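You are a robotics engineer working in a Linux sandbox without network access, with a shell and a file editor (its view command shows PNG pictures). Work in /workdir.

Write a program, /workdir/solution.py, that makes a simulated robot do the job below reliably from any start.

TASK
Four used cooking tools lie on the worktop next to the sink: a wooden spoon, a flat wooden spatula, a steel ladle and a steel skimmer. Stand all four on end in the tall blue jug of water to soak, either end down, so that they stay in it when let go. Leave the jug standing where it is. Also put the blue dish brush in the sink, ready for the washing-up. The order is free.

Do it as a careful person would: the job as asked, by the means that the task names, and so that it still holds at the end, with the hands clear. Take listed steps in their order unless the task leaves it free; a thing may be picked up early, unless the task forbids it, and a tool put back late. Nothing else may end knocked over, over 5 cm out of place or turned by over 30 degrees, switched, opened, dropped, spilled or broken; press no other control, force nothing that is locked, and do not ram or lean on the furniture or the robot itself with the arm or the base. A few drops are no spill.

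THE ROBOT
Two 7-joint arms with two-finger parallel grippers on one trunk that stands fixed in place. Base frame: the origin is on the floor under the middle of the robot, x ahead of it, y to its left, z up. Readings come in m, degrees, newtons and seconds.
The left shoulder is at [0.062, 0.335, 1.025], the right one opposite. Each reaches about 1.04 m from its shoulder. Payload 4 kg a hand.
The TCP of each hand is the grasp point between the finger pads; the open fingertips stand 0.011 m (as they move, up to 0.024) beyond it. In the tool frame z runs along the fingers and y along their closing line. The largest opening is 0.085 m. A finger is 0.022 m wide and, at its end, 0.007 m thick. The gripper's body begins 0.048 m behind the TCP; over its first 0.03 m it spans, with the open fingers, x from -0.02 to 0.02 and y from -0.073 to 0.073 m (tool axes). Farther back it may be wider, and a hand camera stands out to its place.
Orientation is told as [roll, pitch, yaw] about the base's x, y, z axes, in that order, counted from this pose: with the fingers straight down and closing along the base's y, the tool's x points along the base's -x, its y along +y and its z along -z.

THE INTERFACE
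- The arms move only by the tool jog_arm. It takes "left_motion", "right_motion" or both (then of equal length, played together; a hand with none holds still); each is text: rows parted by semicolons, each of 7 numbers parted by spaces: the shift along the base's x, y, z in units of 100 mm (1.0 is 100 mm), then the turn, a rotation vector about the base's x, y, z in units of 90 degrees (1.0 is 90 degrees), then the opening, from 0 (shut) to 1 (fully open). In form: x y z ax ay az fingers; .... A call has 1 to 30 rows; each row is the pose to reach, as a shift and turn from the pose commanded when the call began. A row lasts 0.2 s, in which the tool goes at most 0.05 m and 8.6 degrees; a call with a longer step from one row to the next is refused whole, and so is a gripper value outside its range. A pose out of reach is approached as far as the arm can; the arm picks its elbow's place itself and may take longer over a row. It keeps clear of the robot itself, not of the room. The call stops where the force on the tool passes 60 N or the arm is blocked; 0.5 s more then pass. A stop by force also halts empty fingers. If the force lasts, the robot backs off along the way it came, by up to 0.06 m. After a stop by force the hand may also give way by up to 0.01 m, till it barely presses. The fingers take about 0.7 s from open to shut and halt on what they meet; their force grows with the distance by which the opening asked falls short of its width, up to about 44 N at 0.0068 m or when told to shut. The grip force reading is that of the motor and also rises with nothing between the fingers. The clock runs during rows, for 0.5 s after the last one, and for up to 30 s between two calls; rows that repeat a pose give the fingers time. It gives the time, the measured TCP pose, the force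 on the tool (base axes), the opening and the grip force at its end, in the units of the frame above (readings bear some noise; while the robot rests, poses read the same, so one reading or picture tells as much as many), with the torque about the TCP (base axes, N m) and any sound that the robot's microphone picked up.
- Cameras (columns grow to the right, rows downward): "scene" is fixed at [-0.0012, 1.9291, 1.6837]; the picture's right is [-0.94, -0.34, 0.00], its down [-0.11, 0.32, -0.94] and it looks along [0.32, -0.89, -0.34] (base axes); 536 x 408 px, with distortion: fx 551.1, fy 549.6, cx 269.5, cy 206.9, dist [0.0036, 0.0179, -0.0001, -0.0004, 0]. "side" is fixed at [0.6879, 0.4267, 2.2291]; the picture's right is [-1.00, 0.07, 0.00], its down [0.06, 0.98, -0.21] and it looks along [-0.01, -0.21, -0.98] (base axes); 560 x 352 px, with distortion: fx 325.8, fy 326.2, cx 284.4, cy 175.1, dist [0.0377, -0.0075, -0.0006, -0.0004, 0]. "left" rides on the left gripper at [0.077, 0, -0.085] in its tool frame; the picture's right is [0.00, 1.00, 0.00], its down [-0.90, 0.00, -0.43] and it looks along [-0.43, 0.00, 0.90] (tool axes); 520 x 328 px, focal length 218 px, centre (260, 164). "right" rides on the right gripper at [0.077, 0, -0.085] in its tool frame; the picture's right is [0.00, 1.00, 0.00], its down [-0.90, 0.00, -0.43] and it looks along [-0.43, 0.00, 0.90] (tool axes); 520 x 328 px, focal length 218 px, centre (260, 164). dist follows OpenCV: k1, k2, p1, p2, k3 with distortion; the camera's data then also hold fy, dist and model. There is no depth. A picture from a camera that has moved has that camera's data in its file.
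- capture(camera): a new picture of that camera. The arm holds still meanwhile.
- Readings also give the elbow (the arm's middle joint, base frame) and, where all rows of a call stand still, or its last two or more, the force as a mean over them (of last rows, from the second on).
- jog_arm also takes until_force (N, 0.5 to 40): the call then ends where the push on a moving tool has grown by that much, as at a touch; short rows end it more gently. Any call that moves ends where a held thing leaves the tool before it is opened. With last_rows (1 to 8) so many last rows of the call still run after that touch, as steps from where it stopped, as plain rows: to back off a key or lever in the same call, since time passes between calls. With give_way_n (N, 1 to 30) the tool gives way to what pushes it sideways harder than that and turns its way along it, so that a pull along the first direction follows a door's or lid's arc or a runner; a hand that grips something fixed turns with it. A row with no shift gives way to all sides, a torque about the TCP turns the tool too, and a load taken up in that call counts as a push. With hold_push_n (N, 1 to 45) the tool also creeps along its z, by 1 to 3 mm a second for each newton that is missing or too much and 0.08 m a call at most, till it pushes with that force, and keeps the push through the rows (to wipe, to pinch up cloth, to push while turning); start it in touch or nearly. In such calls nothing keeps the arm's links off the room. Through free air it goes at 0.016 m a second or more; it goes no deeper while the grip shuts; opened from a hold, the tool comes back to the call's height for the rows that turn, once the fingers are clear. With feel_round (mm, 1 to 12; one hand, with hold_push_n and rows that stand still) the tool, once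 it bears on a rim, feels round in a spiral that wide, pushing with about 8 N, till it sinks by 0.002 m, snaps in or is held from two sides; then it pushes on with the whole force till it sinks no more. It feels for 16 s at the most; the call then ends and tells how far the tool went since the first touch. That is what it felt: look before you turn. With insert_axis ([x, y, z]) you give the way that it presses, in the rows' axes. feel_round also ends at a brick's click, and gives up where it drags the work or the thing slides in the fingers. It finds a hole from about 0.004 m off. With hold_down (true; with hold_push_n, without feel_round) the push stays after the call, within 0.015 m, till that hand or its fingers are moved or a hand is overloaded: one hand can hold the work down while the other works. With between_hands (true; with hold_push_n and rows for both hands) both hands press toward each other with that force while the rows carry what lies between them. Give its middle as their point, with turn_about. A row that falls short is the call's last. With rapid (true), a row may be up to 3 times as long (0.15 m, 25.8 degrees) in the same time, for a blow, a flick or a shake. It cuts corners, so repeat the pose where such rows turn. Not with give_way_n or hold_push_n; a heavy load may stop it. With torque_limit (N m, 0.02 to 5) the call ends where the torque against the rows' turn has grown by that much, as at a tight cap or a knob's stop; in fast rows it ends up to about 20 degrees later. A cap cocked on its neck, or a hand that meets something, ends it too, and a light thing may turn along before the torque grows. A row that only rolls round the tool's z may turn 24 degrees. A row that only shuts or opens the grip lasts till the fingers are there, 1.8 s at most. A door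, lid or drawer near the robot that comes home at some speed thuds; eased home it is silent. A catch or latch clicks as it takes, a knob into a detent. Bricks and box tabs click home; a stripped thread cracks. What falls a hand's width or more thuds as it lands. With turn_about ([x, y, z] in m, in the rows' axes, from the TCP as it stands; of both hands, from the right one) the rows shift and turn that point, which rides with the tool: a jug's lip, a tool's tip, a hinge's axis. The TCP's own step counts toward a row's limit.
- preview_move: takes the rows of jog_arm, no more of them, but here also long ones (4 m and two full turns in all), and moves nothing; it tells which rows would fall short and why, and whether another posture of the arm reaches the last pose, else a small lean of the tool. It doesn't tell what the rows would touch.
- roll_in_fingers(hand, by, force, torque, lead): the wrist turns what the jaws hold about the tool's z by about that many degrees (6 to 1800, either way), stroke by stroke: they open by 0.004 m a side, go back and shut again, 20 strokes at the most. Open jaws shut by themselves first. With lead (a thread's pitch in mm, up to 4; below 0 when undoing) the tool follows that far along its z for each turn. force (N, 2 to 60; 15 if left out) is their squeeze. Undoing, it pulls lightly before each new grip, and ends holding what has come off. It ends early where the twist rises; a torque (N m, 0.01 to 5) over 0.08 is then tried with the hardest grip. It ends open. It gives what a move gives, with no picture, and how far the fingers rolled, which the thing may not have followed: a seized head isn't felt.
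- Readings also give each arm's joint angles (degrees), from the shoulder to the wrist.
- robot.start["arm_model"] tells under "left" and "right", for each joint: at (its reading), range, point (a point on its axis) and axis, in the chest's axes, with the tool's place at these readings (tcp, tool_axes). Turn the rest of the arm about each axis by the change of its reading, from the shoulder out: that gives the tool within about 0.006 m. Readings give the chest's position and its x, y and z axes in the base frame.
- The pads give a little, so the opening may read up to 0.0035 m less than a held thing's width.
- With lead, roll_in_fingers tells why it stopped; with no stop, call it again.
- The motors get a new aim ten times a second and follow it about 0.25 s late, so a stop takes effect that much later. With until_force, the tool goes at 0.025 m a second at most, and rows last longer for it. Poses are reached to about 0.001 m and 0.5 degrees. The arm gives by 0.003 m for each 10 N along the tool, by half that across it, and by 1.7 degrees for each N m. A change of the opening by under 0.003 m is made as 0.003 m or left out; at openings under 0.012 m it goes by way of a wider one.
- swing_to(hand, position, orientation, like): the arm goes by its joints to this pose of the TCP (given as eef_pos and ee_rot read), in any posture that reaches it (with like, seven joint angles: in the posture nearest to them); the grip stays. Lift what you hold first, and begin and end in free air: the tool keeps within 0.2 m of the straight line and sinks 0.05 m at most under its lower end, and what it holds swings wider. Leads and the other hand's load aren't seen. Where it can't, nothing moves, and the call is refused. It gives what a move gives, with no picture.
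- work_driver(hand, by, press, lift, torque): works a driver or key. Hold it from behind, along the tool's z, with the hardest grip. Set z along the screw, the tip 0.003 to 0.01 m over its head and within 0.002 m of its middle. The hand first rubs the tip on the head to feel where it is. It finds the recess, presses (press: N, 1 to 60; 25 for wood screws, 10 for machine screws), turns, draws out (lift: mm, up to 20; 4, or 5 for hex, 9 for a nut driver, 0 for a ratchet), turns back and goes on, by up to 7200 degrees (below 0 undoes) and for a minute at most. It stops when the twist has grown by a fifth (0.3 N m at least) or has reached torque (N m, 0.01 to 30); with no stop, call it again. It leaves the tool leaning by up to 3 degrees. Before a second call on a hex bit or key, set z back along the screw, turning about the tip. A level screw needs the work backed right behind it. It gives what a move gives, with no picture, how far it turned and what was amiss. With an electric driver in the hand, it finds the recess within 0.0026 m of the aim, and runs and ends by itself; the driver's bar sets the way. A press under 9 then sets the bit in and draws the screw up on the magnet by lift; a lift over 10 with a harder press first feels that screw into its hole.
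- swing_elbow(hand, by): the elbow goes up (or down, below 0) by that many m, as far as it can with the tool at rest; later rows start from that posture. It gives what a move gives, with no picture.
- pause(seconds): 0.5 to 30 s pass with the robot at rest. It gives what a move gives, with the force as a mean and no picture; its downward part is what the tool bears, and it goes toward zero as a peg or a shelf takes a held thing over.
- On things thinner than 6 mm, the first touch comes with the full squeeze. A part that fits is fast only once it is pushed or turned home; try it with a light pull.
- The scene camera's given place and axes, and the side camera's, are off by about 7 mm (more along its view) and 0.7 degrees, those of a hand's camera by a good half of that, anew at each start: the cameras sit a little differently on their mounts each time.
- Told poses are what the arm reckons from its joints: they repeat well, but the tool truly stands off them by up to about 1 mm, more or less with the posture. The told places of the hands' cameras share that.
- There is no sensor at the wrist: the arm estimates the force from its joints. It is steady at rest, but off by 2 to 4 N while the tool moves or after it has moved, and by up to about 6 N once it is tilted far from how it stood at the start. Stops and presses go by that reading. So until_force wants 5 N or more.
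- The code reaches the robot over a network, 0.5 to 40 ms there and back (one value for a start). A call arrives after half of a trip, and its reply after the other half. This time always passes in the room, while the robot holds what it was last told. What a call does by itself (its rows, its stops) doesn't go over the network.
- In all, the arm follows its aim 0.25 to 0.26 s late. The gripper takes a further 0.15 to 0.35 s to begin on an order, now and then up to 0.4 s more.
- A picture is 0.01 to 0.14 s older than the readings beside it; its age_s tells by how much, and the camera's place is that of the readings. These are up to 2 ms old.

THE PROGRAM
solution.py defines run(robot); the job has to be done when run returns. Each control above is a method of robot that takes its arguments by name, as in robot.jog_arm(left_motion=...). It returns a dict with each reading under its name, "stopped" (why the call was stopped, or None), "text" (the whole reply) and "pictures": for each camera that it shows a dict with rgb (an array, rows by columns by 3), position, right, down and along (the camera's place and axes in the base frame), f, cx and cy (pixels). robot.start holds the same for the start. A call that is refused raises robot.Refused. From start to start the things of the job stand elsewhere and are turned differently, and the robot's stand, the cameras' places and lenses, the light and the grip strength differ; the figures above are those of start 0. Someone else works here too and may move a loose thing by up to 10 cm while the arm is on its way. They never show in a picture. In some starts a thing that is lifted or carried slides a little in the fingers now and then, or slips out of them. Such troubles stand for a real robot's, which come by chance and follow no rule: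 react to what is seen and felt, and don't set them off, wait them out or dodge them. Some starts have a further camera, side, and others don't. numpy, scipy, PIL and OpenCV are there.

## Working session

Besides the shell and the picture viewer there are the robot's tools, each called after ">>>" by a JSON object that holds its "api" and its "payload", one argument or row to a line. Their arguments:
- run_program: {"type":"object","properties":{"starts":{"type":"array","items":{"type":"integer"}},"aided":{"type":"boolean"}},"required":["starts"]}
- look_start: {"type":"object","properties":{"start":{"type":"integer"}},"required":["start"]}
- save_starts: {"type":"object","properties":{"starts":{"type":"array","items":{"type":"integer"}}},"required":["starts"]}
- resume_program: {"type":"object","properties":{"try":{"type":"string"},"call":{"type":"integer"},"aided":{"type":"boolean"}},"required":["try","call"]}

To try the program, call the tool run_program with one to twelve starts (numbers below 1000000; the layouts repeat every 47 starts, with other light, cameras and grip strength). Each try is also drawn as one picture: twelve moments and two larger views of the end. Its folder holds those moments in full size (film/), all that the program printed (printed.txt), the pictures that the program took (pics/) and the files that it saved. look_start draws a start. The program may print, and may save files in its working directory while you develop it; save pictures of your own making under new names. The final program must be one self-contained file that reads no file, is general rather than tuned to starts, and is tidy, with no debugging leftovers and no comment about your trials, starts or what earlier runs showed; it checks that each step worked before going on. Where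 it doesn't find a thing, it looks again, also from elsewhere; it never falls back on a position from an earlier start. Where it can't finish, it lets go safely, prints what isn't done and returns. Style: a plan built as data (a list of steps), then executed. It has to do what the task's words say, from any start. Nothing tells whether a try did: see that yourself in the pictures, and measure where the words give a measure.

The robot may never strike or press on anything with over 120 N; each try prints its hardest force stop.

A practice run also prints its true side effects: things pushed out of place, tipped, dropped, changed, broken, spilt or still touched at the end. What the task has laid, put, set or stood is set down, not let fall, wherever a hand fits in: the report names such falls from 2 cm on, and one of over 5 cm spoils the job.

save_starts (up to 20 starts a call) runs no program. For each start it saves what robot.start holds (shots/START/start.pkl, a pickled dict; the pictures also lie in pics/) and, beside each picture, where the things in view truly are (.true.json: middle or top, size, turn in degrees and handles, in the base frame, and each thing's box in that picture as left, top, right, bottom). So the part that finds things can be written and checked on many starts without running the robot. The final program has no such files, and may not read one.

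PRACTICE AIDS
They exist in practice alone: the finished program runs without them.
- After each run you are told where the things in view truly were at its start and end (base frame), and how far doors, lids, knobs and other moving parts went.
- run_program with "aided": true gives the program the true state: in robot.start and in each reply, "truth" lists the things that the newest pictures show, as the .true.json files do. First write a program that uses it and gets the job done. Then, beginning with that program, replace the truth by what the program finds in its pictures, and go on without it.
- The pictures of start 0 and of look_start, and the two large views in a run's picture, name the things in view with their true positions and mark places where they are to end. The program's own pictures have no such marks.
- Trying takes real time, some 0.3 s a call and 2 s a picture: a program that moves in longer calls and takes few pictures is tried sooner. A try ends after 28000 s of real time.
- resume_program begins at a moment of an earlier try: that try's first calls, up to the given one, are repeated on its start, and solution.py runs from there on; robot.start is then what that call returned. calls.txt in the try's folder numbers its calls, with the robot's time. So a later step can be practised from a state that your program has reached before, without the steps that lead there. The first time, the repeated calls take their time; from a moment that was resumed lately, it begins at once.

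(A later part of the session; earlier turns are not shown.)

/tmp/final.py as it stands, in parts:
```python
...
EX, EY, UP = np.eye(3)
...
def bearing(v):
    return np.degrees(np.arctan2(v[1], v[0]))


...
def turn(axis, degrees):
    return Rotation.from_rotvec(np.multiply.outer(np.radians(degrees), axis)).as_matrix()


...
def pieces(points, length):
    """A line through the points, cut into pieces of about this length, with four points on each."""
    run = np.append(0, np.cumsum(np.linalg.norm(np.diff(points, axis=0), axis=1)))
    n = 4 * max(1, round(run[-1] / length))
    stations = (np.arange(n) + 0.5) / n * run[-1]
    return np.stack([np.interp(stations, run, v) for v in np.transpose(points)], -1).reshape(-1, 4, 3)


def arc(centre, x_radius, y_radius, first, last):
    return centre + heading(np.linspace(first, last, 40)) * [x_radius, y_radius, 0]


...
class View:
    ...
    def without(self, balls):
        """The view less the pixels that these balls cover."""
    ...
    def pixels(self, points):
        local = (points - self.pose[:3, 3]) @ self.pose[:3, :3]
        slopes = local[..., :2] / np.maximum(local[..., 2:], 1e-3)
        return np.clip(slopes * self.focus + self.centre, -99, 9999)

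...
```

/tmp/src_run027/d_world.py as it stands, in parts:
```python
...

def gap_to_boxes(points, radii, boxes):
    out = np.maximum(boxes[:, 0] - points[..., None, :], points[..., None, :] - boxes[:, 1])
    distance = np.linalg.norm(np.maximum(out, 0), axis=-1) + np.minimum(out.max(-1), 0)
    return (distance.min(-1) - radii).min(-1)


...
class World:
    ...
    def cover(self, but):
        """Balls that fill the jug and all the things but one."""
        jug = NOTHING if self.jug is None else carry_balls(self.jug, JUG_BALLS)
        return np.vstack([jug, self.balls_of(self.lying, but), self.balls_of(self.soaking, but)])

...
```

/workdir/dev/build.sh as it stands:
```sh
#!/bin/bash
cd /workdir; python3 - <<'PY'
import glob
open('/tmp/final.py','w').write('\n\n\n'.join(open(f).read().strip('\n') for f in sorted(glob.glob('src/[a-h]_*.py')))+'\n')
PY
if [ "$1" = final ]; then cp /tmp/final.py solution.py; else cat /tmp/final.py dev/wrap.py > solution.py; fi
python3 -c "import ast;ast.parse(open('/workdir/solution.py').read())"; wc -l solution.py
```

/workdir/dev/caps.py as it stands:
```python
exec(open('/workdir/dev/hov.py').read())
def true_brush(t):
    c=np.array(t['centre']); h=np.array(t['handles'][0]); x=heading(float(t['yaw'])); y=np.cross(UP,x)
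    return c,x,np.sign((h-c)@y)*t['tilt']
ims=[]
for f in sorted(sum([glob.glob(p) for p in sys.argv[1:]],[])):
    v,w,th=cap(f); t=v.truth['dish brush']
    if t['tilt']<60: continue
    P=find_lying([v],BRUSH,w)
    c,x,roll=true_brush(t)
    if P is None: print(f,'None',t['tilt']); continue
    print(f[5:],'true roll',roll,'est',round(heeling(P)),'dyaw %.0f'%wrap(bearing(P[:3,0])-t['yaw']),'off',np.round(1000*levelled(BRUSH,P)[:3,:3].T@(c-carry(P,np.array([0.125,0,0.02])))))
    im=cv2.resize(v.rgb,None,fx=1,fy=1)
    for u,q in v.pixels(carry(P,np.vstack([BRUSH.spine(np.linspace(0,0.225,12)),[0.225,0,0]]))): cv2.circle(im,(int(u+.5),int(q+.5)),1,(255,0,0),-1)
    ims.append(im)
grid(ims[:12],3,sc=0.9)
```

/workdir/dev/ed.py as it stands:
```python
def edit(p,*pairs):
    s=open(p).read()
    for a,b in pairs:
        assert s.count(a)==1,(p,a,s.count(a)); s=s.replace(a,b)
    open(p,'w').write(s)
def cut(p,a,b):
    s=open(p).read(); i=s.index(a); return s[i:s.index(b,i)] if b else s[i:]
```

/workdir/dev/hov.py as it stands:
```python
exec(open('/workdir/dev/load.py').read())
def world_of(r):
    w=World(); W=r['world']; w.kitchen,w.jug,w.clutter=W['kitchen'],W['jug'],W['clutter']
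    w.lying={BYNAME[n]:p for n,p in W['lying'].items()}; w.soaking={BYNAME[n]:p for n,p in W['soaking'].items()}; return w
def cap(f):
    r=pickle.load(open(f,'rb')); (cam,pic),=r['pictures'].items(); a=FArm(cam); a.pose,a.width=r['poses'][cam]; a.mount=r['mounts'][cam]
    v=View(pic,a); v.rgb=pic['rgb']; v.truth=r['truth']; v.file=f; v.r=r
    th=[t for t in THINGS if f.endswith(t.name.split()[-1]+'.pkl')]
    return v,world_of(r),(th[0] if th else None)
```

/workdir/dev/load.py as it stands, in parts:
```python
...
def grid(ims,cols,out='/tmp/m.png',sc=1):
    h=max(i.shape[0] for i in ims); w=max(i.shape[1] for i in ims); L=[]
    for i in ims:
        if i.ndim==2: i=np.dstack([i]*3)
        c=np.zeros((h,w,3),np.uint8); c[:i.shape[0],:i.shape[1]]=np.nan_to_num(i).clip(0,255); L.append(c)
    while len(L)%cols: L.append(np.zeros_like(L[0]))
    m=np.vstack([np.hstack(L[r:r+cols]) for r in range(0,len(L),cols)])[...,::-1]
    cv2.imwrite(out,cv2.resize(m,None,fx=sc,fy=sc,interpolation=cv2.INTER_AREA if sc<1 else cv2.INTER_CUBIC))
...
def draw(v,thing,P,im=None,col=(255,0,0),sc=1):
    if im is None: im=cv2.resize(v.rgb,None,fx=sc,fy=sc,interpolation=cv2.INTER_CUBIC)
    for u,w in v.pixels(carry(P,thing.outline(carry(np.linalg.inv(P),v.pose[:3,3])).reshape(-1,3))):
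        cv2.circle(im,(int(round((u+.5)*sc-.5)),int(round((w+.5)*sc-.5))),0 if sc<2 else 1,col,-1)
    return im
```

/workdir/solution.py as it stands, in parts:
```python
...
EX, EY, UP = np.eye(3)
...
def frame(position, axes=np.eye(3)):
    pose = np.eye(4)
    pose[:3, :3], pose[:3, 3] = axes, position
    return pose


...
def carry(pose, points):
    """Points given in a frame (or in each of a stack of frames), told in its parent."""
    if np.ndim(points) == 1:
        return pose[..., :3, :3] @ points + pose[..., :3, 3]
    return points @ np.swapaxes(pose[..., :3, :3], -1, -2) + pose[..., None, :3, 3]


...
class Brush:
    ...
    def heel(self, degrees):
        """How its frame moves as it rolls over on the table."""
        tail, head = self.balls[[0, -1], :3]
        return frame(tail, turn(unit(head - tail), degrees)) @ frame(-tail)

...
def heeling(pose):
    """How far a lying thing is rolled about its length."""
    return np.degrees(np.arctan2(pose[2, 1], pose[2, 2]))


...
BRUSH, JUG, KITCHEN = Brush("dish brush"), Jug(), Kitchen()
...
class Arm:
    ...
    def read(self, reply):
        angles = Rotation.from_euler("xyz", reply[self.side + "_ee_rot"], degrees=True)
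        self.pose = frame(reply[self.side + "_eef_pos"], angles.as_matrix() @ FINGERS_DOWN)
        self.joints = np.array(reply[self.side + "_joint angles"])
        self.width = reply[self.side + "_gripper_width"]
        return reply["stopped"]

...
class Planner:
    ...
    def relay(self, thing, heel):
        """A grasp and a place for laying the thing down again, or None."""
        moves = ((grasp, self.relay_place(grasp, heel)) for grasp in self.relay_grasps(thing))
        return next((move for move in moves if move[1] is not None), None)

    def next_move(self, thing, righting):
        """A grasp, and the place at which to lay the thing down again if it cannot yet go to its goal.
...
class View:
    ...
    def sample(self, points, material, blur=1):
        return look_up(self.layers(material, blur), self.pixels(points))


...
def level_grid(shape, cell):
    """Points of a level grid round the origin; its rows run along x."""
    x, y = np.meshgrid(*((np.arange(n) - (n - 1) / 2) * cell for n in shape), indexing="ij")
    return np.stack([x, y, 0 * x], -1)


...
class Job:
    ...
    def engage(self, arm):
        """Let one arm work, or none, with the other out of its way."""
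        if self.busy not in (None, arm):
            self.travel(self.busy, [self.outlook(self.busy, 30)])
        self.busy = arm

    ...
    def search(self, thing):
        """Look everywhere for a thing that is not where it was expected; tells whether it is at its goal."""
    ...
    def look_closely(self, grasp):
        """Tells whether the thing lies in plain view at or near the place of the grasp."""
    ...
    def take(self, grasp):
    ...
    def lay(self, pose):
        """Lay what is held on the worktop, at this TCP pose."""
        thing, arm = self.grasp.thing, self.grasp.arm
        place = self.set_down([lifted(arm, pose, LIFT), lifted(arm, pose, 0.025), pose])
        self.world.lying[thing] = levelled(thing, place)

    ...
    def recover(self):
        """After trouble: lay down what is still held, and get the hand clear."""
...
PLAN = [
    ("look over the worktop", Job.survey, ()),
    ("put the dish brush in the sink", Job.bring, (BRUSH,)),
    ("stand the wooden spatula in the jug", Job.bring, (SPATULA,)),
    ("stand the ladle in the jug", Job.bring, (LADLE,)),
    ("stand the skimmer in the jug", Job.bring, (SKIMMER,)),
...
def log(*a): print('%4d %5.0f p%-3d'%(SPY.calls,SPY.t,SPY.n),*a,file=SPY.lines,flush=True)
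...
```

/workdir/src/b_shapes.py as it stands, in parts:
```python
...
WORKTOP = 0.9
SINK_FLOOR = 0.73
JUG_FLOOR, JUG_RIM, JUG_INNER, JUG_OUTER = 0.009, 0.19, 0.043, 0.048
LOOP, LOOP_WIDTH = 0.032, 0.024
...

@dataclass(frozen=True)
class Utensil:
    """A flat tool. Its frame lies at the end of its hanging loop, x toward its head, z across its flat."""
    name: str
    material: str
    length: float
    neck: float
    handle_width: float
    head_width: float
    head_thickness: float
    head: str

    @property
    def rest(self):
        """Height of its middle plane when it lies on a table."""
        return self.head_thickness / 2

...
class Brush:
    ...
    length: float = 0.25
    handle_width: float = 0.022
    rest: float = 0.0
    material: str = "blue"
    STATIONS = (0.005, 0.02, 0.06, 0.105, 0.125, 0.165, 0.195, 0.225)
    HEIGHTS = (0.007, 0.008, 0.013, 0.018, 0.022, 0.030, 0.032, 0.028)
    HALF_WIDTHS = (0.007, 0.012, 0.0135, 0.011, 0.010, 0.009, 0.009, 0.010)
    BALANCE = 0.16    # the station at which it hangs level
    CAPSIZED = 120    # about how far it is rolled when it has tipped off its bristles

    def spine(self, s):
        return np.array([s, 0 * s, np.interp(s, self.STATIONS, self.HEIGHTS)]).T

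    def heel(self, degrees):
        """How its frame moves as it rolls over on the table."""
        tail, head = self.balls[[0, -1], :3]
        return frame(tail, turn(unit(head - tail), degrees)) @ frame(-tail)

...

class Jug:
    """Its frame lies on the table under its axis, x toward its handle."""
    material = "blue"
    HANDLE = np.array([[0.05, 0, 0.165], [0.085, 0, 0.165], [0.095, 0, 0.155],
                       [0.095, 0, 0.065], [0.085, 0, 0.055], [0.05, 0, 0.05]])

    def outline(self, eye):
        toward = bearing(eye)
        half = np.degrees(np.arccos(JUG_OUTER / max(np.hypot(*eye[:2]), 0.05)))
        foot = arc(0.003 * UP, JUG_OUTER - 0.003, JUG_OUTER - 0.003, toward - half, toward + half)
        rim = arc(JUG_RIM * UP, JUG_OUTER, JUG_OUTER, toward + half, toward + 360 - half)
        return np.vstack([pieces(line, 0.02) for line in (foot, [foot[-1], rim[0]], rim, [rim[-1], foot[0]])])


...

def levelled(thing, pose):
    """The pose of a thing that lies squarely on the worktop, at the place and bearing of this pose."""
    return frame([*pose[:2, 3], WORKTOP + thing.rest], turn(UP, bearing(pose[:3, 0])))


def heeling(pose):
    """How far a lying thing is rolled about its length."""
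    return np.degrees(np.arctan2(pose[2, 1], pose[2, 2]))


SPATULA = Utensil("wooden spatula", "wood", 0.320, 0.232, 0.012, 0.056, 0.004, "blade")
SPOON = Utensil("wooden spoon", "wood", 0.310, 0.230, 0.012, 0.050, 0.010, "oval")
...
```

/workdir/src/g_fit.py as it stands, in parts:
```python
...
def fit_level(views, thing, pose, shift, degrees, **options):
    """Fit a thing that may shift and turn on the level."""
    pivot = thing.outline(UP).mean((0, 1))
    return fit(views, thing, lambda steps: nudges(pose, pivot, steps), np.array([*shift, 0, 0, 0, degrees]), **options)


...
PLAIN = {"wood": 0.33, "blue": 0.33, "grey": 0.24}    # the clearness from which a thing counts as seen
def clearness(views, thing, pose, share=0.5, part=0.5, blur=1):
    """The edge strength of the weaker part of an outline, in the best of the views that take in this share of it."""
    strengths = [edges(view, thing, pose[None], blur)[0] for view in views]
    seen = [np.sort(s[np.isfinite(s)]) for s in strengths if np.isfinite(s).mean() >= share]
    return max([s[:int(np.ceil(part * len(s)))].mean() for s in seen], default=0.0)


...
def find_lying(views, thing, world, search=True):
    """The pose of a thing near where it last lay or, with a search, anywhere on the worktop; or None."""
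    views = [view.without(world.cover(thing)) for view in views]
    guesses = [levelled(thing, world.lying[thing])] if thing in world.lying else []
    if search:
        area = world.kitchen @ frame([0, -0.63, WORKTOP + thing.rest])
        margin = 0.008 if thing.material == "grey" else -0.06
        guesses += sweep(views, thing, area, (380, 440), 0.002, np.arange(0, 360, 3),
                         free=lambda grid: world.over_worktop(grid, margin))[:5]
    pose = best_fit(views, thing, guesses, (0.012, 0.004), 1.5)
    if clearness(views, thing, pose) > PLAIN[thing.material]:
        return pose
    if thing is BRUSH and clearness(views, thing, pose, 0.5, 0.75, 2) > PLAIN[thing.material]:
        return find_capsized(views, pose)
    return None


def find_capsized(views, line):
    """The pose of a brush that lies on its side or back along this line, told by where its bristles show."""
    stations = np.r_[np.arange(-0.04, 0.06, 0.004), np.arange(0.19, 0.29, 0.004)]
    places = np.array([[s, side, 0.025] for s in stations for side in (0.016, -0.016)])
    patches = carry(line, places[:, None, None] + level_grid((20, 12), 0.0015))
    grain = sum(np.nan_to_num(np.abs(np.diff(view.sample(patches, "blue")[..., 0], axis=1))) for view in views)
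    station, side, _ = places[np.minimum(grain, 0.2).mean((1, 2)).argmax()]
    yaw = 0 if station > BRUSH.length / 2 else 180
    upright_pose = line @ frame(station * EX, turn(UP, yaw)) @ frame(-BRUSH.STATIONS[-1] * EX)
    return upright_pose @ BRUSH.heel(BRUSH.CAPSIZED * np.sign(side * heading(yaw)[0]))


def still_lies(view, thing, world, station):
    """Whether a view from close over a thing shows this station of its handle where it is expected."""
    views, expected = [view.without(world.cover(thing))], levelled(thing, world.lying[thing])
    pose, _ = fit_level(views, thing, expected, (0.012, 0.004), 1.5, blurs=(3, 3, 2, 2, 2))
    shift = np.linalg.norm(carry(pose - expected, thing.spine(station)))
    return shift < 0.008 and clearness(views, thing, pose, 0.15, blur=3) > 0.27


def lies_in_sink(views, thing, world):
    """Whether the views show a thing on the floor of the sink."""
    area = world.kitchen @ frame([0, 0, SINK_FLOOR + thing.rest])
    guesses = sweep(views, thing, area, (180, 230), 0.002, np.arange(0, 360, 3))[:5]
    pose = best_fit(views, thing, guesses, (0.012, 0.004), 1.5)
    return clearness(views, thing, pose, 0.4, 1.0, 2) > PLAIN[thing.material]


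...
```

View /tmp/m.png

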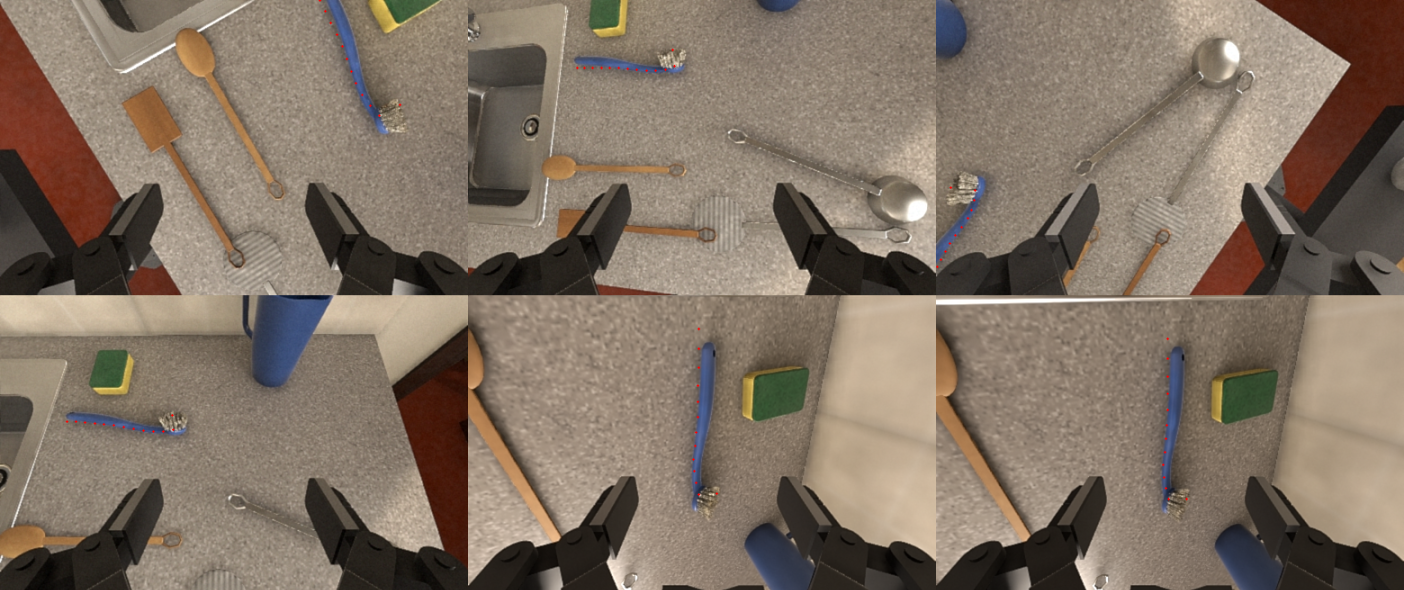

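```bash
cd /workdir && python3 - <<'E'
exec(open('dev/ed.py').read())
edit('src/g_fit.py',
(cut('src/g_fit.py','def find_capsized','def still_lies'),'''def find_capsized(views, line):
    """The pose of a brush that lies on its side or back along this line, told by the grain of its bristles."""
    stations = np.r_[np.arange(-0.04, 0.06, 0.004), np.arange(0.19, 0.29, 0.004)]
    places = np.array([[s, side, 0.025] for s in stations for side in (0.016, -0.016)])
    patches = carry(line, places[:, None, None] + level_grid((20, 12), 0.0015))
    grain = sum(np.nan_to_num(np.abs(np.diff(view.sample(patches, "blue")[..., 0], axis=1))) for view in views)
    station, side, _ = places[np.minimum(grain, 0.2).mean((1, 2)).argmax()]
    end = np.sign(station - BRUSH.length / 2)
    head = line @ frame([station, side / 2, 0], np.diag([end, end, 1]))
    return head @ frame(-BRUSH.STATIONS[-1] * EX) @ BRUSH.heel(end * np.sign(side) * BRUSH.CAPSIZED)


'''))
E
cat > dev/probe_capsize.py <<'E'

def capsize(job):
    seed=int(abs(job.robot.start['pictures']['scene']['position'][0])*1e5); sg=(1,-1)[seed%2]; n=1+(seed//2)%2
    log('CAPSIZE',sg,n)
    for k in range(n):
        for _ in range(4):
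            try:
                g,_=job.planner.next_move(BRUSH,False); job.look_closely(g)
                h=heeling(job.world.lying[BRUSH])
                if k and abs(h)<45: log('not capsized'); return
                P=job.planner; fm=P.final_move; P.final_move=lambda *a:True
                mv=P.relay(BRUSH,sg*72 if k==0 else np.sign(h)*160); P.final_move=fm
                if mv is None: mv=P.relay(BRUSH,h); again=True
                else: again=False
                job.engage(mv[0].arm); job.take(mv[0]); job.lay(mv[1]@np.linalg.inv(mv[0].hold))
                if not again: break
            except Trouble as e:
                log('capsize trouble',e); job.recover()
                if BRUSH not in job.world.lying: job.search(BRUSH)
    job.lifts[BRUSH]=1; log('CAPSIZED')
PLAN[:]=[PLAN[0],('capsize',capsize,()),PLAN[1],PLAN[-1]]
E
python3 dev/caps.py 'runs/027_start47/cap_01[1-7]*'; dev/build.sh; cat dev/probe_capsize.py >> solution.py
```

```text
027_start47/cap_011_near_brush.pkl true roll 138.0 est 120 dyaw 4 off [14.  2.  0.]
027_start47/cap_012_near_brush.pkl true roll 138.0 est 120 dyaw 4 off [-2.  1.  0.]
027_start47/cap_013_near_brush.pkl true roll 138.0 est 120 dyaw 3 off [ 3. -0.  0.]
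027_start47/cap_014_near_brush.pkl true roll 138.0 est 120 dyaw 2 off [ 4. -0.  0.]
027_start47/cap_015_look_brush.pkl true roll 138.0 est 120 dyaw 3 off [15. -1.  0.]
runs/027_start47/cap_016_hover_brush.pkl None 138
027_start47/cap_017_look_brush.pkl true roll 138.0 est 120 dyaw 2 off [ 8. -0.  0.]
1932 solution.py
```

>>> {"api": "run_program", "payload": {
  "starts": [9,11,13,2,6,29],
  "aided": true
}}

```text
start 9: the program ran to its end; ended at 701 s after 211 calls; force stops 0; side effects: dish brush tipped; picture: runs/031_start9/film.png
truly, at the start (base frame, m): wooden spoon middle [0.527, -0.488, 0.904], turned -45.0 degrees; enamel jug middle [0.515, -0.882, 0.995], turned 79.0 degrees; wooden spatula middle [0.41, -0.449, 0.904], turned -45.0 degrees; ladle middle [0.266, -0.759, 0.913], turned 113.0 degrees; skimmer middle [0.225, -0.661, 0.902], turned -45.0 degrees; dish brush middle [0.636, -0.617, 0.92], turned -122.0 degrees; sink bowl inside top [0.889, -0.267, 0.73], turned -135.0 degrees
truly, at the end (base frame, m): wooden spoon middle [0.526, -0.487, 0.904], turned -45.0 degrees; enamel jug middle [0.515, -0.882, 0.995], turned 79.0 degrees; wooden spatula middle [0.41, -0.449, 0.904], turned -45.0 degrees; ladle middle [0.266, -0.759, 0.913], turned 113.0 degrees; skimmer middle [0.225, -0.661, 0.902], turned -45.0 degrees; dish brush middle [0.567, -0.66, 0.913], turned -21.0 degrees; sink bowl inside top [0.889, -0.267, 0.73], turned -135.0 degrees
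truly, parts that move: tap lever turns from 0 (shut) to 40 (open) degrees: -0 at the start, -0 to -0 on the way, -0 at the end; tap spout turns from 0 (shut) to 60 (open) degrees: 0 at the start, 0 to 0 on the way, 0 at the end
Not done: put the dish brush in the sink (the dish brush is not where it was).
calls 211 pics 40 t 700.7 troubles: {'dish brush slipped out of fingers': 1, 'dish brush is not where it was': 6}

start 11: the program ran to its end; ended at 312 s after 96 calls; force stops 0; side effects: dish brush was let fall 2 cm into its place; picture: runs/031_start11/film.png
truly, at the start (base frame, m): wooden spoon middle [0.562, -0.381, 0.904], turned -45.0 degrees; enamel jug middle [0.657, -0.777, 0.995], turned 129.0 degrees; wooden spatula middle [0.445, -0.342, 0.904], turned -45.0 degrees; ladle middle [0.302, -0.653, 0.913], turned 113.0 degrees; skimmer middle [0.261, -0.555, 0.902], turned -45.0 degrees; dish brush middle [0.632, -0.582, 0.92], turned -118.0 degrees; sink bowl inside top [0.924, -0.16, 0.73], turned -135.0 degrees
truly, at the end (base frame, m): wooden spoon middle [0.562, -0.381, 0.904], turned -45.0 degrees; enamel jug middle [0.657, -0.777, 0.995], turned 129.0 degrees; wooden spatula middle [0.445, -0.342, 0.904], turned -45.0 degrees; ladle middle [0.302, -0.653, 0.913], turned 113.0 degrees; skimmer middle [0.261, -0.555, 0.902], turned -45.0 degrees; dish brush middle [0.861, -0.219, 0.75], turned 164.0 degrees; sink bowl inside top [0.924, -0.16, 0.73], turned -135.0 degrees
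truly, parts that move: tap lever turns from 0 (shut) to 40 (open) degrees: -0 at the start, -0 to -0 on the way, -0 at the end; tap spout turns from 0 (shut) to 60 (open) degrees: 0 at the start, 0 to 0 on the way, 0 at the end; right sink unit sink cupboard door turns from 0 (shut) to 94 (open) degrees: 0 at the start, 0 to 0 on the way, 0 at the end
calls 96 pics 19 t 312.0 troubles: {}

start 13: the program ran to its end; ended at 895 s after 241 calls; force stops 0; side effects: dish brush tipped; picture: runs/031_start13/film.png
truly, at the start (base frame, m): wooden spoon middle [0.667, 0.028, 0.904], turned 0.0 degrees; enamel jug middle [0.86, -0.445, 0.995], turned -70.0 degrees; wooden spatula middle [0.557, -0.027, 0.904], turned 0.0 degrees; ladle middle [0.675, -0.349, 0.913], turned 158.0 degrees; skimmer middle [0.577, -0.308, 0.902], turned 0.0 degrees; dish brush middle [0.786, 0.013, 0.92], turned -78.0 degrees; sink bowl inside top [0.767, 0.44, 0.73], turned -90.0 degrees
truly, at the end (base frame, m): wooden spoon middle [0.667, 0.028, 0.904], turned 0.0 degrees; enamel jug middle [0.86, -0.445, 0.995], turned -70.0 degrees; wooden spatula middle [0.557, -0.027, 0.904], turned 0.0 degrees; ladle middle [0.676, -0.349, 0.913], turned 157.0 degrees; skimmer middle [0.577, -0.308, 0.902], turned 0.0 degrees; dish brush middle [0.737, -0.091, 0.913], turned -121.0 degrees; sink bowl inside top [0.767, 0.44, 0.73], turned -90.0 degrees
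truly, parts that move: tap lever turns from 0 (shut) to 40 (open) degrees: -0 at the start, -0 to -0 on the way, -0 at the end; tap spout turns from 0 (shut) to 60 (open) degrees: 0 at the start, 0 to 0 on the way, 0 at the end
Not done: put the dish brush in the sink (the dish brush is not where it was).
calls 241 pics 52 t 895.1 troubles: {'dish brush slipped out of fingers': 2, 'dish brush is not where it was': 5}

start 2: the program ran to its end; ended at 392 s after 114 calls; force stops 0; side effects: none; picture: runs/031_start2/film.png
truly, at the start (base frame, m): wooden spoon middle [0.667, 0.028, 0.904], turned 0.0 degrees; enamel jug middle [0.945, -0.245, 0.995], turned 153.0 degrees; wooden spatula middle [0.557, -0.027, 0.904], turned 0.0 degrees; ladle middle [0.675, -0.349, 0.913], turned 158.0 degrees; skimmer middle [0.577, -0.308, 0.902], turned 0.0 degrees; dish brush middle [0.877, 0.075, 0.921], turned -80.0 degrees; sink bowl inside top [0.767, 0.44, 0.73], turned -90.0 degrees
truly, at the end (base frame, m): wooden spoon middle [0.667, 0.028, 0.904], turned 0.0 degrees; enamel jug middle [0.945, -0.245, 0.995], turned 153.0 degrees; wooden spatula middle [0.557, -0.027, 0.904], turned 0.0 degrees; ladle middle [0.676, -0.349, 0.913], turned 157.0 degrees; skimmer middle [0.577, -0.308, 0.902], turned 0.0 degrees; dish brush middle [0.763, 0.399, 0.75], turned -50.0 degrees; sink bowl inside top [0.767, 0.44, 0.73], turned -90.0 degrees
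truly, parts that move: tap lever turns from 0 (shut) to 40 (open) degrees: -0 at the start, -0 to -0 on the way, -0 at the end; tap spout turns from 0 (shut) to 60 (open) degrees: 0 at the start, 0 to 0 on the way, 0 at the end
calls 114 pics 19 t 392.0 troubles: {}

start 6: the program ran to its end; ended at 406 s after 135 calls; force stops 0; side effects: none; picture: runs/031_start6/film.png
truly, at the start (base frame, m): wooden spoon middle [0.667, 0.028, 0.904], turned 0.0 degrees; enamel jug middle [0.904, -0.367, 0.995], turned 8.0 degrees; wooden spatula middle [0.557, -0.027, 0.904], turned 0.0 degrees; ladle middle [0.675, -0.349, 0.913], turned 158.0 degrees; skimmer middle [0.577, -0.308, 0.902], turned 0.0 degrees; dish brush middle [0.913, -0.075, 0.92], turned 14.0 degrees; sink bowl inside top [0.767, 0.44, 0.73], turned -90.0 degrees
truly, at the end (base frame, m): wooden spoon middle [0.667, 0.028, 0.904], turned 0.0 degrees; enamel jug middle [0.904, -0.367, 0.995], turned 8.0 degrees; wooden spatula middle [0.557, -0.027, 0.904], turned 0.0 degrees; ladle middle [0.675, -0.349, 0.913], turned 158.0 degrees; skimmer middle [0.577, -0.308, 0.902], turned 0.0 degrees; dish brush middle [0.732, 0.445, 0.75], turned 64.0 degrees; sink bowl inside top [0.767, 0.44, 0.73], turned -90.0 degrees
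truly, parts that move: tap lever turns from 0 (shut) to 40 (open) degrees: -0 at the start, -0 to -0 on the way, -0 at the end; tap spout turns from 0 (shut) to 60 (open) degrees: 0 at the start, 0 to 0 on the way, 0 at the end
calls 135 pics 26 t 405.7 troubles: {'dish brush slipped out of fingers': 1}

start 29: the program ran to its end; ended at 303 s after 114 calls; force stops 0; side effects: none; picture: runs/031_start29/film.png
truly, at the start (base frame, m): wooden spoon middle [0.667, 0.028, 0.904], turned 0.0 degrees; enamel jug middle [0.897, -0.325, 0.995], turned 76.0 degrees; wooden spatula middle [0.557, -0.027, 0.904], turned 0.0 degrees; ladle middle [0.675, -0.349, 0.913], turned 158.0 degrees; skimmer middle [0.577, -0.308, 0.902], turned 0.0 degrees; dish brush middle [0.814, 0.08, 0.92], turned 112.0 degrees; sink bowl inside top [0.767, 0.44, 0.73], turned -90.0 degrees
truly, at the end (base frame, m): wooden spoon middle [0.667, 0.028, 0.904], turned 0.0 degrees; enamel jug middle [0.897, -0.325, 0.995], turned 76.0 degrees; wooden spatula middle [0.557, -0.027, 0.904], turned 0.0 degrees; ladle middle [0.675, -0.349, 0.913], turned 158.0 degrees; skimmer middle [0.577, -0.308, 0.902], turned 0.0 degrees; dish brush middle [0.766, 0.313, 0.75], turned 164.0 degrees; sink bowl inside top [0.767, 0.44, 0.73], turned -90.0 degrees
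truly, parts that move: tap lever turns from 0 (shut) to 40 (open) degrees: -0 at the start, -0 to -0 on the way, -0 at the end; tap spout turns from 0 (shut) to 60 (open) degrees: 0 at the start, 0 to 0 on the way, 0 at the end; right sink unit sink cupboard door turns from 0 (shut) to 94 (open) degrees: 0 at the start, 0 to 0 on the way, 0 at the end
calls 114 pics 20 t 303.3 troubles: {'lay right arm finds no clear way': 4}
```

```bash
cd /workdir && for s in 9 11; do echo == $s; sed -n '9,$p' runs/031_start$s/log.txt | grep -v "truth:\|jug\|route" | cut -c1-150 | head -70; done
```

```text
== 9
  18    38 p8   CAPSIZE 1 2
  18    38 p8     move brush right [0.16 1.   0.   0.   0.  ]  0.3s
  20    53 p9     lying brush search [1. 2. 0.] yaw0 tilt0 c0.58 0.6s
  23    86 p10    still True [1. 2. 0.] yaw0 tilt0
  27    93 p10    taken w 0.0164 51.2
  30    99 p10    felt [ 0. -0. 32.] [-1.1, 2.1, 2.4]
  33   103 p10    move brush right [0.16 1.   0.   0.   0.  ]  0.3s
  36   106 p11    lying brush search [1. 2. 0.] yaw0 tilt0 c0.58 0.5s
  39   137 p12    still True [1. 2. 0.] yaw0 tilt0
  43   144 p12    taken w 0.0164 51.8
  46   150 p12    felt [-0. -0. 32.] [-1.6, 1.2, 2.0]
  49   153 p12    move brush right [0.16 1.   0.   0.   0.  ]  0.3s
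  52   157 p13    lying brush search [1. 3. 0.] yaw0 tilt0 c0.59 0.5s
  55   187 p14    still False [ 17. -52.   0.] yaw-5 tilt0
  55   187 p14  capsize trouble the dish brush is not where it was
  55   187 p14    move brush right [0.16 1.   0.   0.   0.  ]  0.2s
  58   191 p15    lying brush search [2. 3. 0.] yaw0 tilt0 c0.56 0.5s
  61   224 p16    still True [2. 3. 0.] yaw0 tilt0
  65   232 p16    taken w 0.016 51.8
  68   238 p16    felt [ 1.  0. 32.] [-1.9, 0.8, 4.1]
  71   241 p16    move brush right [0.16 1.   0.   0.   0.  ]  0.3s
  74   245 p17    lying brush search [0. 2. 0.] yaw0 tilt0 c0.53 0.6s
  74   245 p17    lying spoon  [-3. -1. -1.] yaw-0 tilt91 c0.55 0.0s
  74   245 p17  not capsized
  74   245 p17    move brush right [0.16 1.   0.   0.   0.  ]  0.3s
  76   247 p18    lying brush search [0. 3. 0.] yaw0 tilt0 c0.53 0.6s
  76   247 p18    move brush right [0.16 1.   0.   0.   0.  ]  0.3s
  79   251 p19    still True [0. 3. 0.] yaw0 tilt0
  83   258 p19    taken w 0.016 51.7
  84   261 p19     stop swing_to stopped (right hand): the held thing left the tool; the commanded pose is now the measured
  84   261 p19  TROUBLE in advance the dish brush slipped out of the fingers
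  85   263 p19  SEARCH brush
  95   280 p23    lying brush search [17. -3. -6.] yaw11 tilt145 c0.09 1.3s
  95   280 p23    move brush right [0.16 1.   0.   0.   0.  ] relay to [-0.051 -0.401  0.91 ] heel 120->119 7.3s
  97   294 p24    lying brush search None  0.6s
  97   294 p24    move brush right [0.16 1.   0.   0.   0.  ] relay to [-0.051 -0.401  0.91 ] heel 120->119 24.8s
 100   323 p25    still False [17. -3. -6.] yaw11 tilt145
 100   323 p25  TROUBLE in advance the dish brush is not where it was
 100   323 p25    move brush right [0.16 1.   0.   0.   0.  ] relay to [-0.051 -0.401  0.91 ] heel 120->119 7.1s
 103   333 p26    lying brush search [-5.  3. -1.] yaw2 tilt145 c0.21 0.5s
 103   333 p26    move brush right [0.16 1.   0.   0.   0.  ] relay to [-0.06  -0.421  0.91 ] heel 120->119 23.3s
 106   360 p27    still False [-5.  3. -1.] yaw2 tilt145
 106   360 p27  TROUBLE in advance the dish brush is not where it was
 106   360 p27    move brush right [0.16 1.   0.   0.   0.  ] relay to [-0.06  -0.421  0.91 ] heel 120->119 6.2s
 109   369 p28    lying brush search [-4.  3.  0.] yaw0 tilt145 c0.08 0.6s
 109   369 p28    move brush right [0.16 1.   0.   0.   0.  ] relay to [-0.06  -0.424  0.91 ] heel 120->119 23.3s
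 115   406 p28    taken w 0.0168 51.3
 118   413 p28    felt [-0. -1. 32.] [-2.8, 2.0, 4.5]
 121   417 p28  advance brush False
 121   417 p28    move brush right [0.16 1.   0.   0.   0.  ]  0.3s
 125   423 p29    lying brush search [1. 2. 3.] yaw1 tilt138 c0.02 0.5s
 125   423 p29    move brush right [0.16 1.   0.   0.   0.  ] relay to [-0.064 -0.479  0.91 ] heel 120->119 24.5s
 128   451 p30    still False [1. 2. 3.] yaw1 tilt138
 128   451 p30  TROUBLE in advance the dish brush is not where it was
 128   451 p30    move brush right [0.16 1.   0.   0.   0.  ] relay to [-0.064 -0.479  0.91 ] heel 120->119 5.9s
 131   460 p31    lying brush search [-9.  3.  2.] yaw1 tilt138 c0.01 0.5s
 131   460 p31    move brush right [0.16 1.   0.   0.   0.  ] relay to [-0.064 -0.48   0.91 ] heel 120->119 23.1s
 134   487 p32    still False [-9.  3.  2.] yaw1 tilt138
 134   487 p32  TROUBLE in advance the dish brush is not where it was
 134   487 p32    move brush right [0.16 1.   0.   0.   0.  ] relay to [-0.064 -0.48   0.91 ] heel 120->119 6.7s
 137   497 p33    lying brush search [-1.  4.  6.] yaw-2 tilt138 c0.00 0.7s
 137   497 p33    move brush right [0.16 1.   0.   0.   0.  ] relay to [-0.065 -0.486  0.91 ] heel 120->119 26.5s
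 141   533 p33    felt [0. 0. 4.] [-1.5, 2.3, 6.1]
 143   536 p33    taken w 0.0152 51.3
 146   542 p33    felt [-0. -0. 32.] [-4.3, 0.5, 3.1]
 149   546 p33  advance brush False
 149   546 p33    move brush right [0.16 1.   0.   0.   0.  ]  0.3s
 153   551 p34    lying brush search [-1.  4.  7.] yaw1 tilt138 c0.00 0.7s
 153   551 p34    move brush right [0.16 1.   0.   0.   0.  ] relay to [-0.066 -0.504  0.91 ] heel 120->119 7.0s
 156   562 p35    still False [-1.  4.  7.] yaw1 tilt138
== 11
  19    37 p8     lying skimmer search [ 1. -1.  0.] yaw0 tilt90 c0.35 2.0s
  19    37 p8   CAPSIZE 1 1
  19    37 p8     move brush right [0.16 1.   0.   0.   0.  ]  0.3s
  21    52 p9     lying brush search [1. 2. 0.] yaw0 tilt0 c0.48 0.6s
  24    85 p10    still True [1. 2. 0.] yaw0 tilt0
  28    92 p10    taken w 0.0164 44.6
  31    98 p10    felt [ 0. -0. 32.] [-0.5, -0.1, 0.8]
  34   102 p10    move brush right [0.16 1.   0.   0.   0.  ]  0.3s
  37   106 p11    lying brush search [1. 3. 0.] yaw-0 tilt0 c0.48 0.5s
  40   139 p12    still False [-59.  44.   0.] yaw1 tilt4
  40   139 p12  capsize trouble the dish brush is not where it was
  40   139 p12    move brush right [0.16 1.   0.   0.   0.  ]  0.3s
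  43   143 p13    lying brush search [1. 2. 0.] yaw-0 tilt0 c0.60 0.5s
  46   176 p14    still True [1. 2. 0.] yaw-0 tilt0
  50   182 p14    taken w 0.0161 45.0
  53   189 p14    felt [ 1.  0. 32.] [0.7, 0.1, 0.2]
  56   193 p14    move brush right [0.16 1.   0.   0.   0.  ]  0.3s
  59   197 p15    lying brush search [0. 3. 0.] yaw-0 tilt0 c0.51 0.6s
  62   230 p16    still True [0. 3. 0.] yaw-0 tilt0
  66   237 p16    taken w 0.0164 44.4
  69   243 p16    felt [ 0.  0. 32.] [-1.8, 0.8, 1.8]
  72   247 p16  CAPSIZED
  72   247 p16    move brush right [0.16 1.   0.   0.   0.  ]  0.3s
  75   251 p17    lying brush search [1. 3. 0.] yaw-0 tilt0 c0.49 0.6s
  75   251 p17    move brush right [0.16 1.   0.   0.   0.  ]  0.3s
  78   255 p18    still True [1. 3. 0.] yaw-0 tilt0
  82   262 p18    taken w 0.0164 45.0
  88   291 p18    felt [ 1. -1. 24.] [-1.0, 0.2, 0.5]
  95   308 p19    in sink True
  95   308 p19  advance brush True
  96   312 p19  END cpu 149s
```

```bash
cd /workdir && python3 dev/caps.py 'runs/031_start*/cap_*look*' 'runs/031_start*/cap_*pic*' | cut -c1-120
```

```text
031_start13/cap_030_look_brush.pkl true roll 138.0 est 120 dyaw 0 off [ 8. -5.  0.]
031_start13/cap_032_look_brush.pkl true roll 138.0 est 120 dyaw 0 off [12. -5.  0.]
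031_start13/cap_033_look_brush.pkl true roll 138.0 est 120 dyaw 2 off [ 1. -0.  0.]
runs/031_start13/cap_035_look_brush.pkl None 138
031_start13/cap_040_look_brush.pkl true roll 138.0 est 120 dyaw 1 off [ 6. -3.  0.]
runs/031_start13/cap_042_look_brush.pkl None 138
031_start13/cap_047_look_brush.pkl true roll 138.0 est 120 dyaw 1 off [-7. -1.  0.]
031_start13/cap_048_look_brush.pkl true roll 138.0 est 120 dyaw -0 off [ 6. -3.  0.]
031_start13/cap_050_look_brush.pkl true roll 138.0 est -120 dyaw 176 off [-13.   3.   0.]
031_start13/cap_052_look_brush.pkl true roll 138.0 est 120 dyaw 2 off [ 1. -4.  0.]
runs/031_start9/cap_024_look_brush.pkl None 145
031_start9/cap_026_look_brush.pkl true roll 145.0 est 120 dyaw -2 off [-5. -1.  2.]
031_start9/cap_028_look_brush.pkl true roll 145.0 est 120 dyaw -0 off [-5. -2.  2.]
031_start9/cap_029_look_brush.pkl true roll 138.0 est 120 dyaw -1 off [ 1. -3.  0.]
031_start9/cap_031_look_brush.pkl true roll 138.0 est 120 dyaw -1 off [-9. -3.  0.]
031_start9/cap_033_look_brush.pkl true roll 138.0 est 120 dyaw 2 off [-1. -8.  0.]
031_start9/cap_034_look_brush.pkl true roll 138.0 est 120 dyaw -1 off [-1. -8.  0.]
031_start9/cap_036_look_brush.pkl true roll 138.0 est 120 dyaw 1 off [-5. -4.  0.]
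031_start9/cap_037_look_brush.pkl true roll 138.0 est 120 dyaw -6 off [ 7. -3.  0.]
031_start9/cap_039_look_brush.pkl true roll 138.0 est 120 dyaw -1 off [-9. -3.  0.]
031_start9/cap_040_look_brush.pkl true roll 138.0 est 120 dyaw -5 off [-7. -3.  0.]
```

```bash
cd /workdir && python3 - <<'E'
exec(open('dev/ed.py').read())
edit('src/b_shapes.py',
('''    CAPSIZED = 120    # about how far it is rolled when it has tipped off its bristles
''',''),
(cut('src/b_shapes.py','def levelled','SPATULA = '),''),
('''class Jug:''','''@dataclass(frozen=True)
class Capsized:
    """The brush on its side or back, in the frame that it would have on its bristles."""
    heel: float
    material = "blue"

    def outline(self, eye):
        s = np.linspace(0.012, 0.24, 39)
        spine = carry(BRUSH.heel(self.heel), BRUSH.spine(s))
        across = np.outer(np.interp(s, BRUSH.STATIONS, BRUSH.HALF_WIDTHS) * WF, EY)
        right, left = (s < 0.2) | (self.heel > 0), (s < 0.2) | (self.heel < 0)    # bristles hide one side of the head
        lines = [(spine - across)[right], (spine + across)[left][::-1], arc(spine[0], 0.01, 0.008, 90, 270)]
        return np.vstack([pieces(line, 0.02) for line in lines])


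class Jug:'''),
('''JUG_FLOOR, JUG_RIM,''','''CAPSIZED = 120    # about how far the brush is rolled when it has tipped off its bristles
WF=0.75
JUG_FLOOR, JUG_RIM,'''))
edit('src/d_world.py',('''def gap_to_boxes''','''def levelled(thing, pose):
    """The pose of a thing that lies squarely on the worktop, at the place and bearing of this pose."""
    return frame([*pose[:2, 3], WORKTOP + thing.rest], turn(UP, bearing(pose[:3, 0])))


def heeling(pose):
    """How far a lying thing is rolled over, and to which side."""
    return CAPSIZED * np.sign(pose[2, 1]) * (pose[2, 2] < 0)


def gap_to_boxes'''))
edit('src/g_fit.py',
('''    if thing is BRUSH and clearness(views, thing, pose, 0.5, 0.75, 2) > PLAIN[thing.material]:
        return find_capsized(views, pose)
    return None
''','''    return find_capsized(views, pose) if thing is BRUSH else None
'''),
(cut('src/g_fit.py','def find_capsized','def lies_in_sink'),'''def find_capsized(views, line):
    """The pose of a brush that lies on its side or back, either way round, about along this line; or None."""
    ends = line, line @ frame(BRUSH.length * EX, turn(UP, 180))
    fits = [(*fit_level(views, shape, end, (0.025, 0.008), 3, blurs=(4, 3, 2, 2, 1, 1)), shape)
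            for end in ends for shape in (Capsized(CAPSIZED), Capsized(-CAPSIZED))]
    pose, _, shape = max(fits, key=lambda result: result[1])
    if DEBUG: print('   ',[round(f[1],3) for f in fits],'c %.2f %.2f'%(clearness(views,shape,pose),clearness(views,shape,pose,blur=2)))
    return pose @ BRUSH.heel(shape.heel) if clearness(views, shape, pose, blur=2) > PLAIN[shape.material] else None
DEBUG=0

def still_lies(view, thing, world, station):
    """Whether a view from close over a thing shows this station of its handle where it is expected."""
    views, heel = [view.without(world.cover(thing))], heeling(world.lying[thing])
    shape, expected = Capsized(heel) if heel else thing, world.lying[thing] @ BRUSH.heel(-heel)
    pose, _ = fit_level(views, shape, expected, (0.012, 0.004), 1.5, blurs=(3, 3, 2, 2, 2))
    shift = np.linalg.norm(carry(pose - expected, thing.spine(station)))
    if DEBUG: print('    still',round(shift,4),round(clearness(views, shape, pose, 0.15, blur=3),2))
    return shift < 0.008 and clearness(views, shape, pose, 0.15, blur=3) > 0.27


'''))
edit('dev/caps.py',("ims=[]\n","ims=[]; import os; DEBUG=int(os.environ.get('D',0)); WF=float(os.environ.get('WF',0.75))\n"),
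("    P=find_lying([v],BRUSH,w)\n","    if 'hover' in f and last is not None:\n        w.lying[BRUSH]=last; print(f[5:],still_lies(v,BRUSH,w,0.16)); continue\n    last=P=find_lying([v],BRUSH,w)\n"),
(cut('dev/caps.py',"    im=cv2.resize","grid("),"    h=heeling(P); im=draw(v,Capsized(h) if h else BRUSH,P@BRUSH.heel(-h),sc=2); u,q=(2*v.pixels(c)).astype(int); ims.append(np.pad(im,((200,200),(200,200),(0,0)))[max(q,0):q+400,max(u,0):u+400])\n"),
("grid(ims[:12],3,sc=0.9)","grid(ims[::max(1,len(ims)//8)][:8],4,sc=0.9)"))
E
D=1 python3 dev/caps.py 'runs/027_start47/cap_01[1-7]*' 'runs/031_start*/cap_*look*' 'runs/031_start*/cap_*hover*' | cut -c1-120
```

```text
    [np.float32(0.267), np.float32(0.275), np.float32(0.443), np.float32(0.339)] c 0.66 0.76
027_start47/cap_011_near_brush.pkl true roll 138.0 est 120 dyaw -2 off [-0.  3.  0.]
    [np.float32(0.318), np.float32(0.288), np.float32(0.472), np.float32(0.407)] c 0.62 0.71
027_start47/cap_012_near_brush.pkl true roll 138.0 est 120 dyaw -1 off [-2.  2.  0.]
    [np.float32(0.184), np.float32(0.146), np.float32(0.294), np.float32(0.232)] c 0.53 0.70
027_start47/cap_013_near_brush.pkl true roll 138.0 est 120 dyaw -1 off [-6.  3.  0.]
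    [np.float32(0.298), np.float32(0.318), np.float32(0.491), np.float32(0.443)] c 0.66 0.69
027_start47/cap_014_near_brush.pkl true roll 138.0 est 120 dyaw -1 off [3. 1. 0.]
    [np.float32(0.294), np.float32(0.297), np.float32(0.483), np.float32(0.389)] c 0.65 0.71
027_start47/cap_015_look_brush.pkl true roll 138.0 est 120 dyaw -1 off [4. 1. 0.]
    still 0.0017 0.7
027_start47/cap_016_hover_brush.pkl True
    [np.float32(0.293), np.float32(0.294), np.float32(0.481), np.float32(0.389)] c 0.64 0.70
027_start47/cap_017_look_brush.pkl true roll 138.0 est 120 dyaw -1 off [3. 1. 0.]
    [np.float32(0.223), np.float32(0.258), np.float32(0.421), np.float32(0.353)] c 0.55 0.64
031_start13/cap_030_look_brush.pkl true roll 138.0 est 120 dyaw -0 off [ 2. -1.  0.]
    still 0.0024 0.67
031_start13/cap_031_hover_brush.pkl True
    [np.float32(0.221), np.float32(0.29), np.float32(0.438), np.float32(0.366)] c 0.53 0.62
031_start13/cap_032_look_brush.pkl true roll 138.0 est 120 dyaw 0 off [ 4. -1.  0.]
    [np.float32(0.257), np.float32(0.259), np.float32(0.48), np.float32(0.369)] c 0.64 0.70
031_start13/cap_033_look_brush.pkl true roll 138.0 est 120 dyaw -0 off [5. 2. 0.]
    still 0.0071 0.66
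031_start13/cap_034_hover_brush.pkl True
    [np.float32(0.24), np.float32(0.235), np.float32(0.455), np.float32(0.377)] c 0.60 0.67
031_start13/cap_035_look_brush.pkl true roll 138.0 est 120 dyaw -0 off [5. 2. 0.]
    [np.float32(0.228), np.float32(0.251), np.float32(0.436), np.float32(0.364)] c 0.54 0.62
031_start13/cap_040_look_brush.pkl true roll 138.0 est 120 dyaw 1 off [2. 2. 0.]
    still 0.0037 0.63
031_start13/cap_041_hover_brush.pkl True
    [np.float32(0.216), np.float32(0.257), np.float32(0.461), np.float32(0.366)] c 0.58 0.66
031_start13/cap_042_look_brush.pkl true roll 138.0 est 120 dyaw 0 off [ 9. -1.  0.]
    [np.float32(0.252), np.float32(0.253), np.float32(0.455), np.float32(0.378)] c 0.60 0.67
031_start13/cap_047_look_brush.pkl true roll 138.0 est 120 dyaw -0 off [5. 2. 0.]
    [np.float32(0.286), np.float32(0.29), np.float32(0.397), np.float32(0.334)] c 0.50 0.61
031_start13/cap_048_look_brush.pkl true roll 138.0 est 120 dyaw 1 off [5. 1. 0.]
    still 0.0076 0.66
031_start13/cap_049_hover_brush.pkl True
    [np.float32(0.27), np.float32(0.297), np.float32(0.378), np.float32(0.292)] c 0.59 0.68
031_start13/cap_050_look_brush.pkl true roll 138.0 est 120 dyaw 1 off [16. -2.  0.]
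    still 0.0114 0.68
031_start13/cap_051_hover_brush.pkl False
    [np.float32(0.324), np.float32(0.309), np.float32(0.483), np.float32(0.38)] c 0.64 0.69
031_start13/cap_052_look_brush.pkl true roll 138.0 est 120 dyaw -0 off [ 4. -1.  0.]
    [np.float32(0.343), np.float32(0.343), np.float32(0.242), np.float32(0.243)] c 0.53 0.59
031_start9/cap_024_look_brush.pkl true roll 145.0 est 120 dyaw 0 off [15. -2.  2.]
    still 0.0022 0.58
031_start9/cap_025_hover_brush.pkl True
    [np.float32(0.334), np.float32(0.297), np.float32(0.231), np.float32(0.215)] c 0.43 0.54
031_start9/cap_026_look_brush.pkl true roll 145.0 est 120 dyaw 2 off [25. -5.  2.]
    still 0.0031 0.61
031_start9/cap_027_hover_brush.pkl True
    [np.float32(0.326), np.float32(0.312), np.float32(0.212), np.float32(0.21)] c 0.49 0.57
031_start9/cap_028_look_brush.pkl true roll 145.0 est 120 dyaw 2 off [19. -4.  2.]
    [np.float32(0.304), np.float32(0.32), np.float32(0.386), np.float32(0.33)] c 0.43 0.56
031_start9/cap_029_look_brush.pkl true roll 138.0 est 120 dyaw 0 off [ 4. -2.  0.]
    still 0.0033 0.57
031_start9/cap_030_hover_brush.pkl True
    [np.float32(0.284), np.float32(0.314), np.float32(0.401), np.float32(0.323)] c 0.45 0.57
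031_start9/cap_031_look_brush.pkl true roll 138.0 est 120 dyaw 1 off [ 5. -1.  0.]
    still 0.0022 0.56
031_start9/cap_032_hover_brush.pkl True
    [np.float32(0.27), np.float32(0.305), np.float32(0.389), np.float32(0.336)] c 0.43 0.56
031_start9/cap_033_look_brush.pkl true roll 138.0 est 120 dyaw 1 off [ 4. -2.  0.]
    [np.float32(0.29), np.float32(0.33), np.float32(0.431), np.float32(0.354)] c 0.49 0.59
031_start9/cap_034_look_brush.pkl true roll 138.0 est 120 dyaw 1 off [ 5. -2.  0.]
    still 0.0044 0.57
031_start9/cap_035_hover_brush.pkl True
    [np.float32(0.395), np.float32(0.353), np.float32(0.28), np.float32(0.324)] c 0.43 0.56
031_start9/cap_036_look_brush.pkl true roll 138.0 est 120 dyaw 1 off [ 4. -2.  0.]
    [np.float32(0.39), np.float32(0.326), np.float32(0.298), np.float32(0.323)] c 0.45 0.57
031_start9/cap_037_look_brush.pkl true roll 138.0 est 120 dyaw 1 off [ 5. -2.  0.]
    still 0.0185 0.55
031_start9/cap_038_hover_brush.pkl False
    [np.float32(0.296), np.float32(0.311), np.float32(0.359), np.float32(0.332)] c 0.40 0.53
031_start9/cap_039_look_brush.pkl true roll 138.0 est 120 dyaw -1 off [ 6. -1.  0.]
    [np.float32(0.384), np.float32(0.311), np.float32(0.317), np.float32(0.337)] c 0.45 0.57
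031_start9/cap_040_look_brush.pkl true roll 138.0 est 120 dyaw 1 off [ 6. -3.  0.]
```

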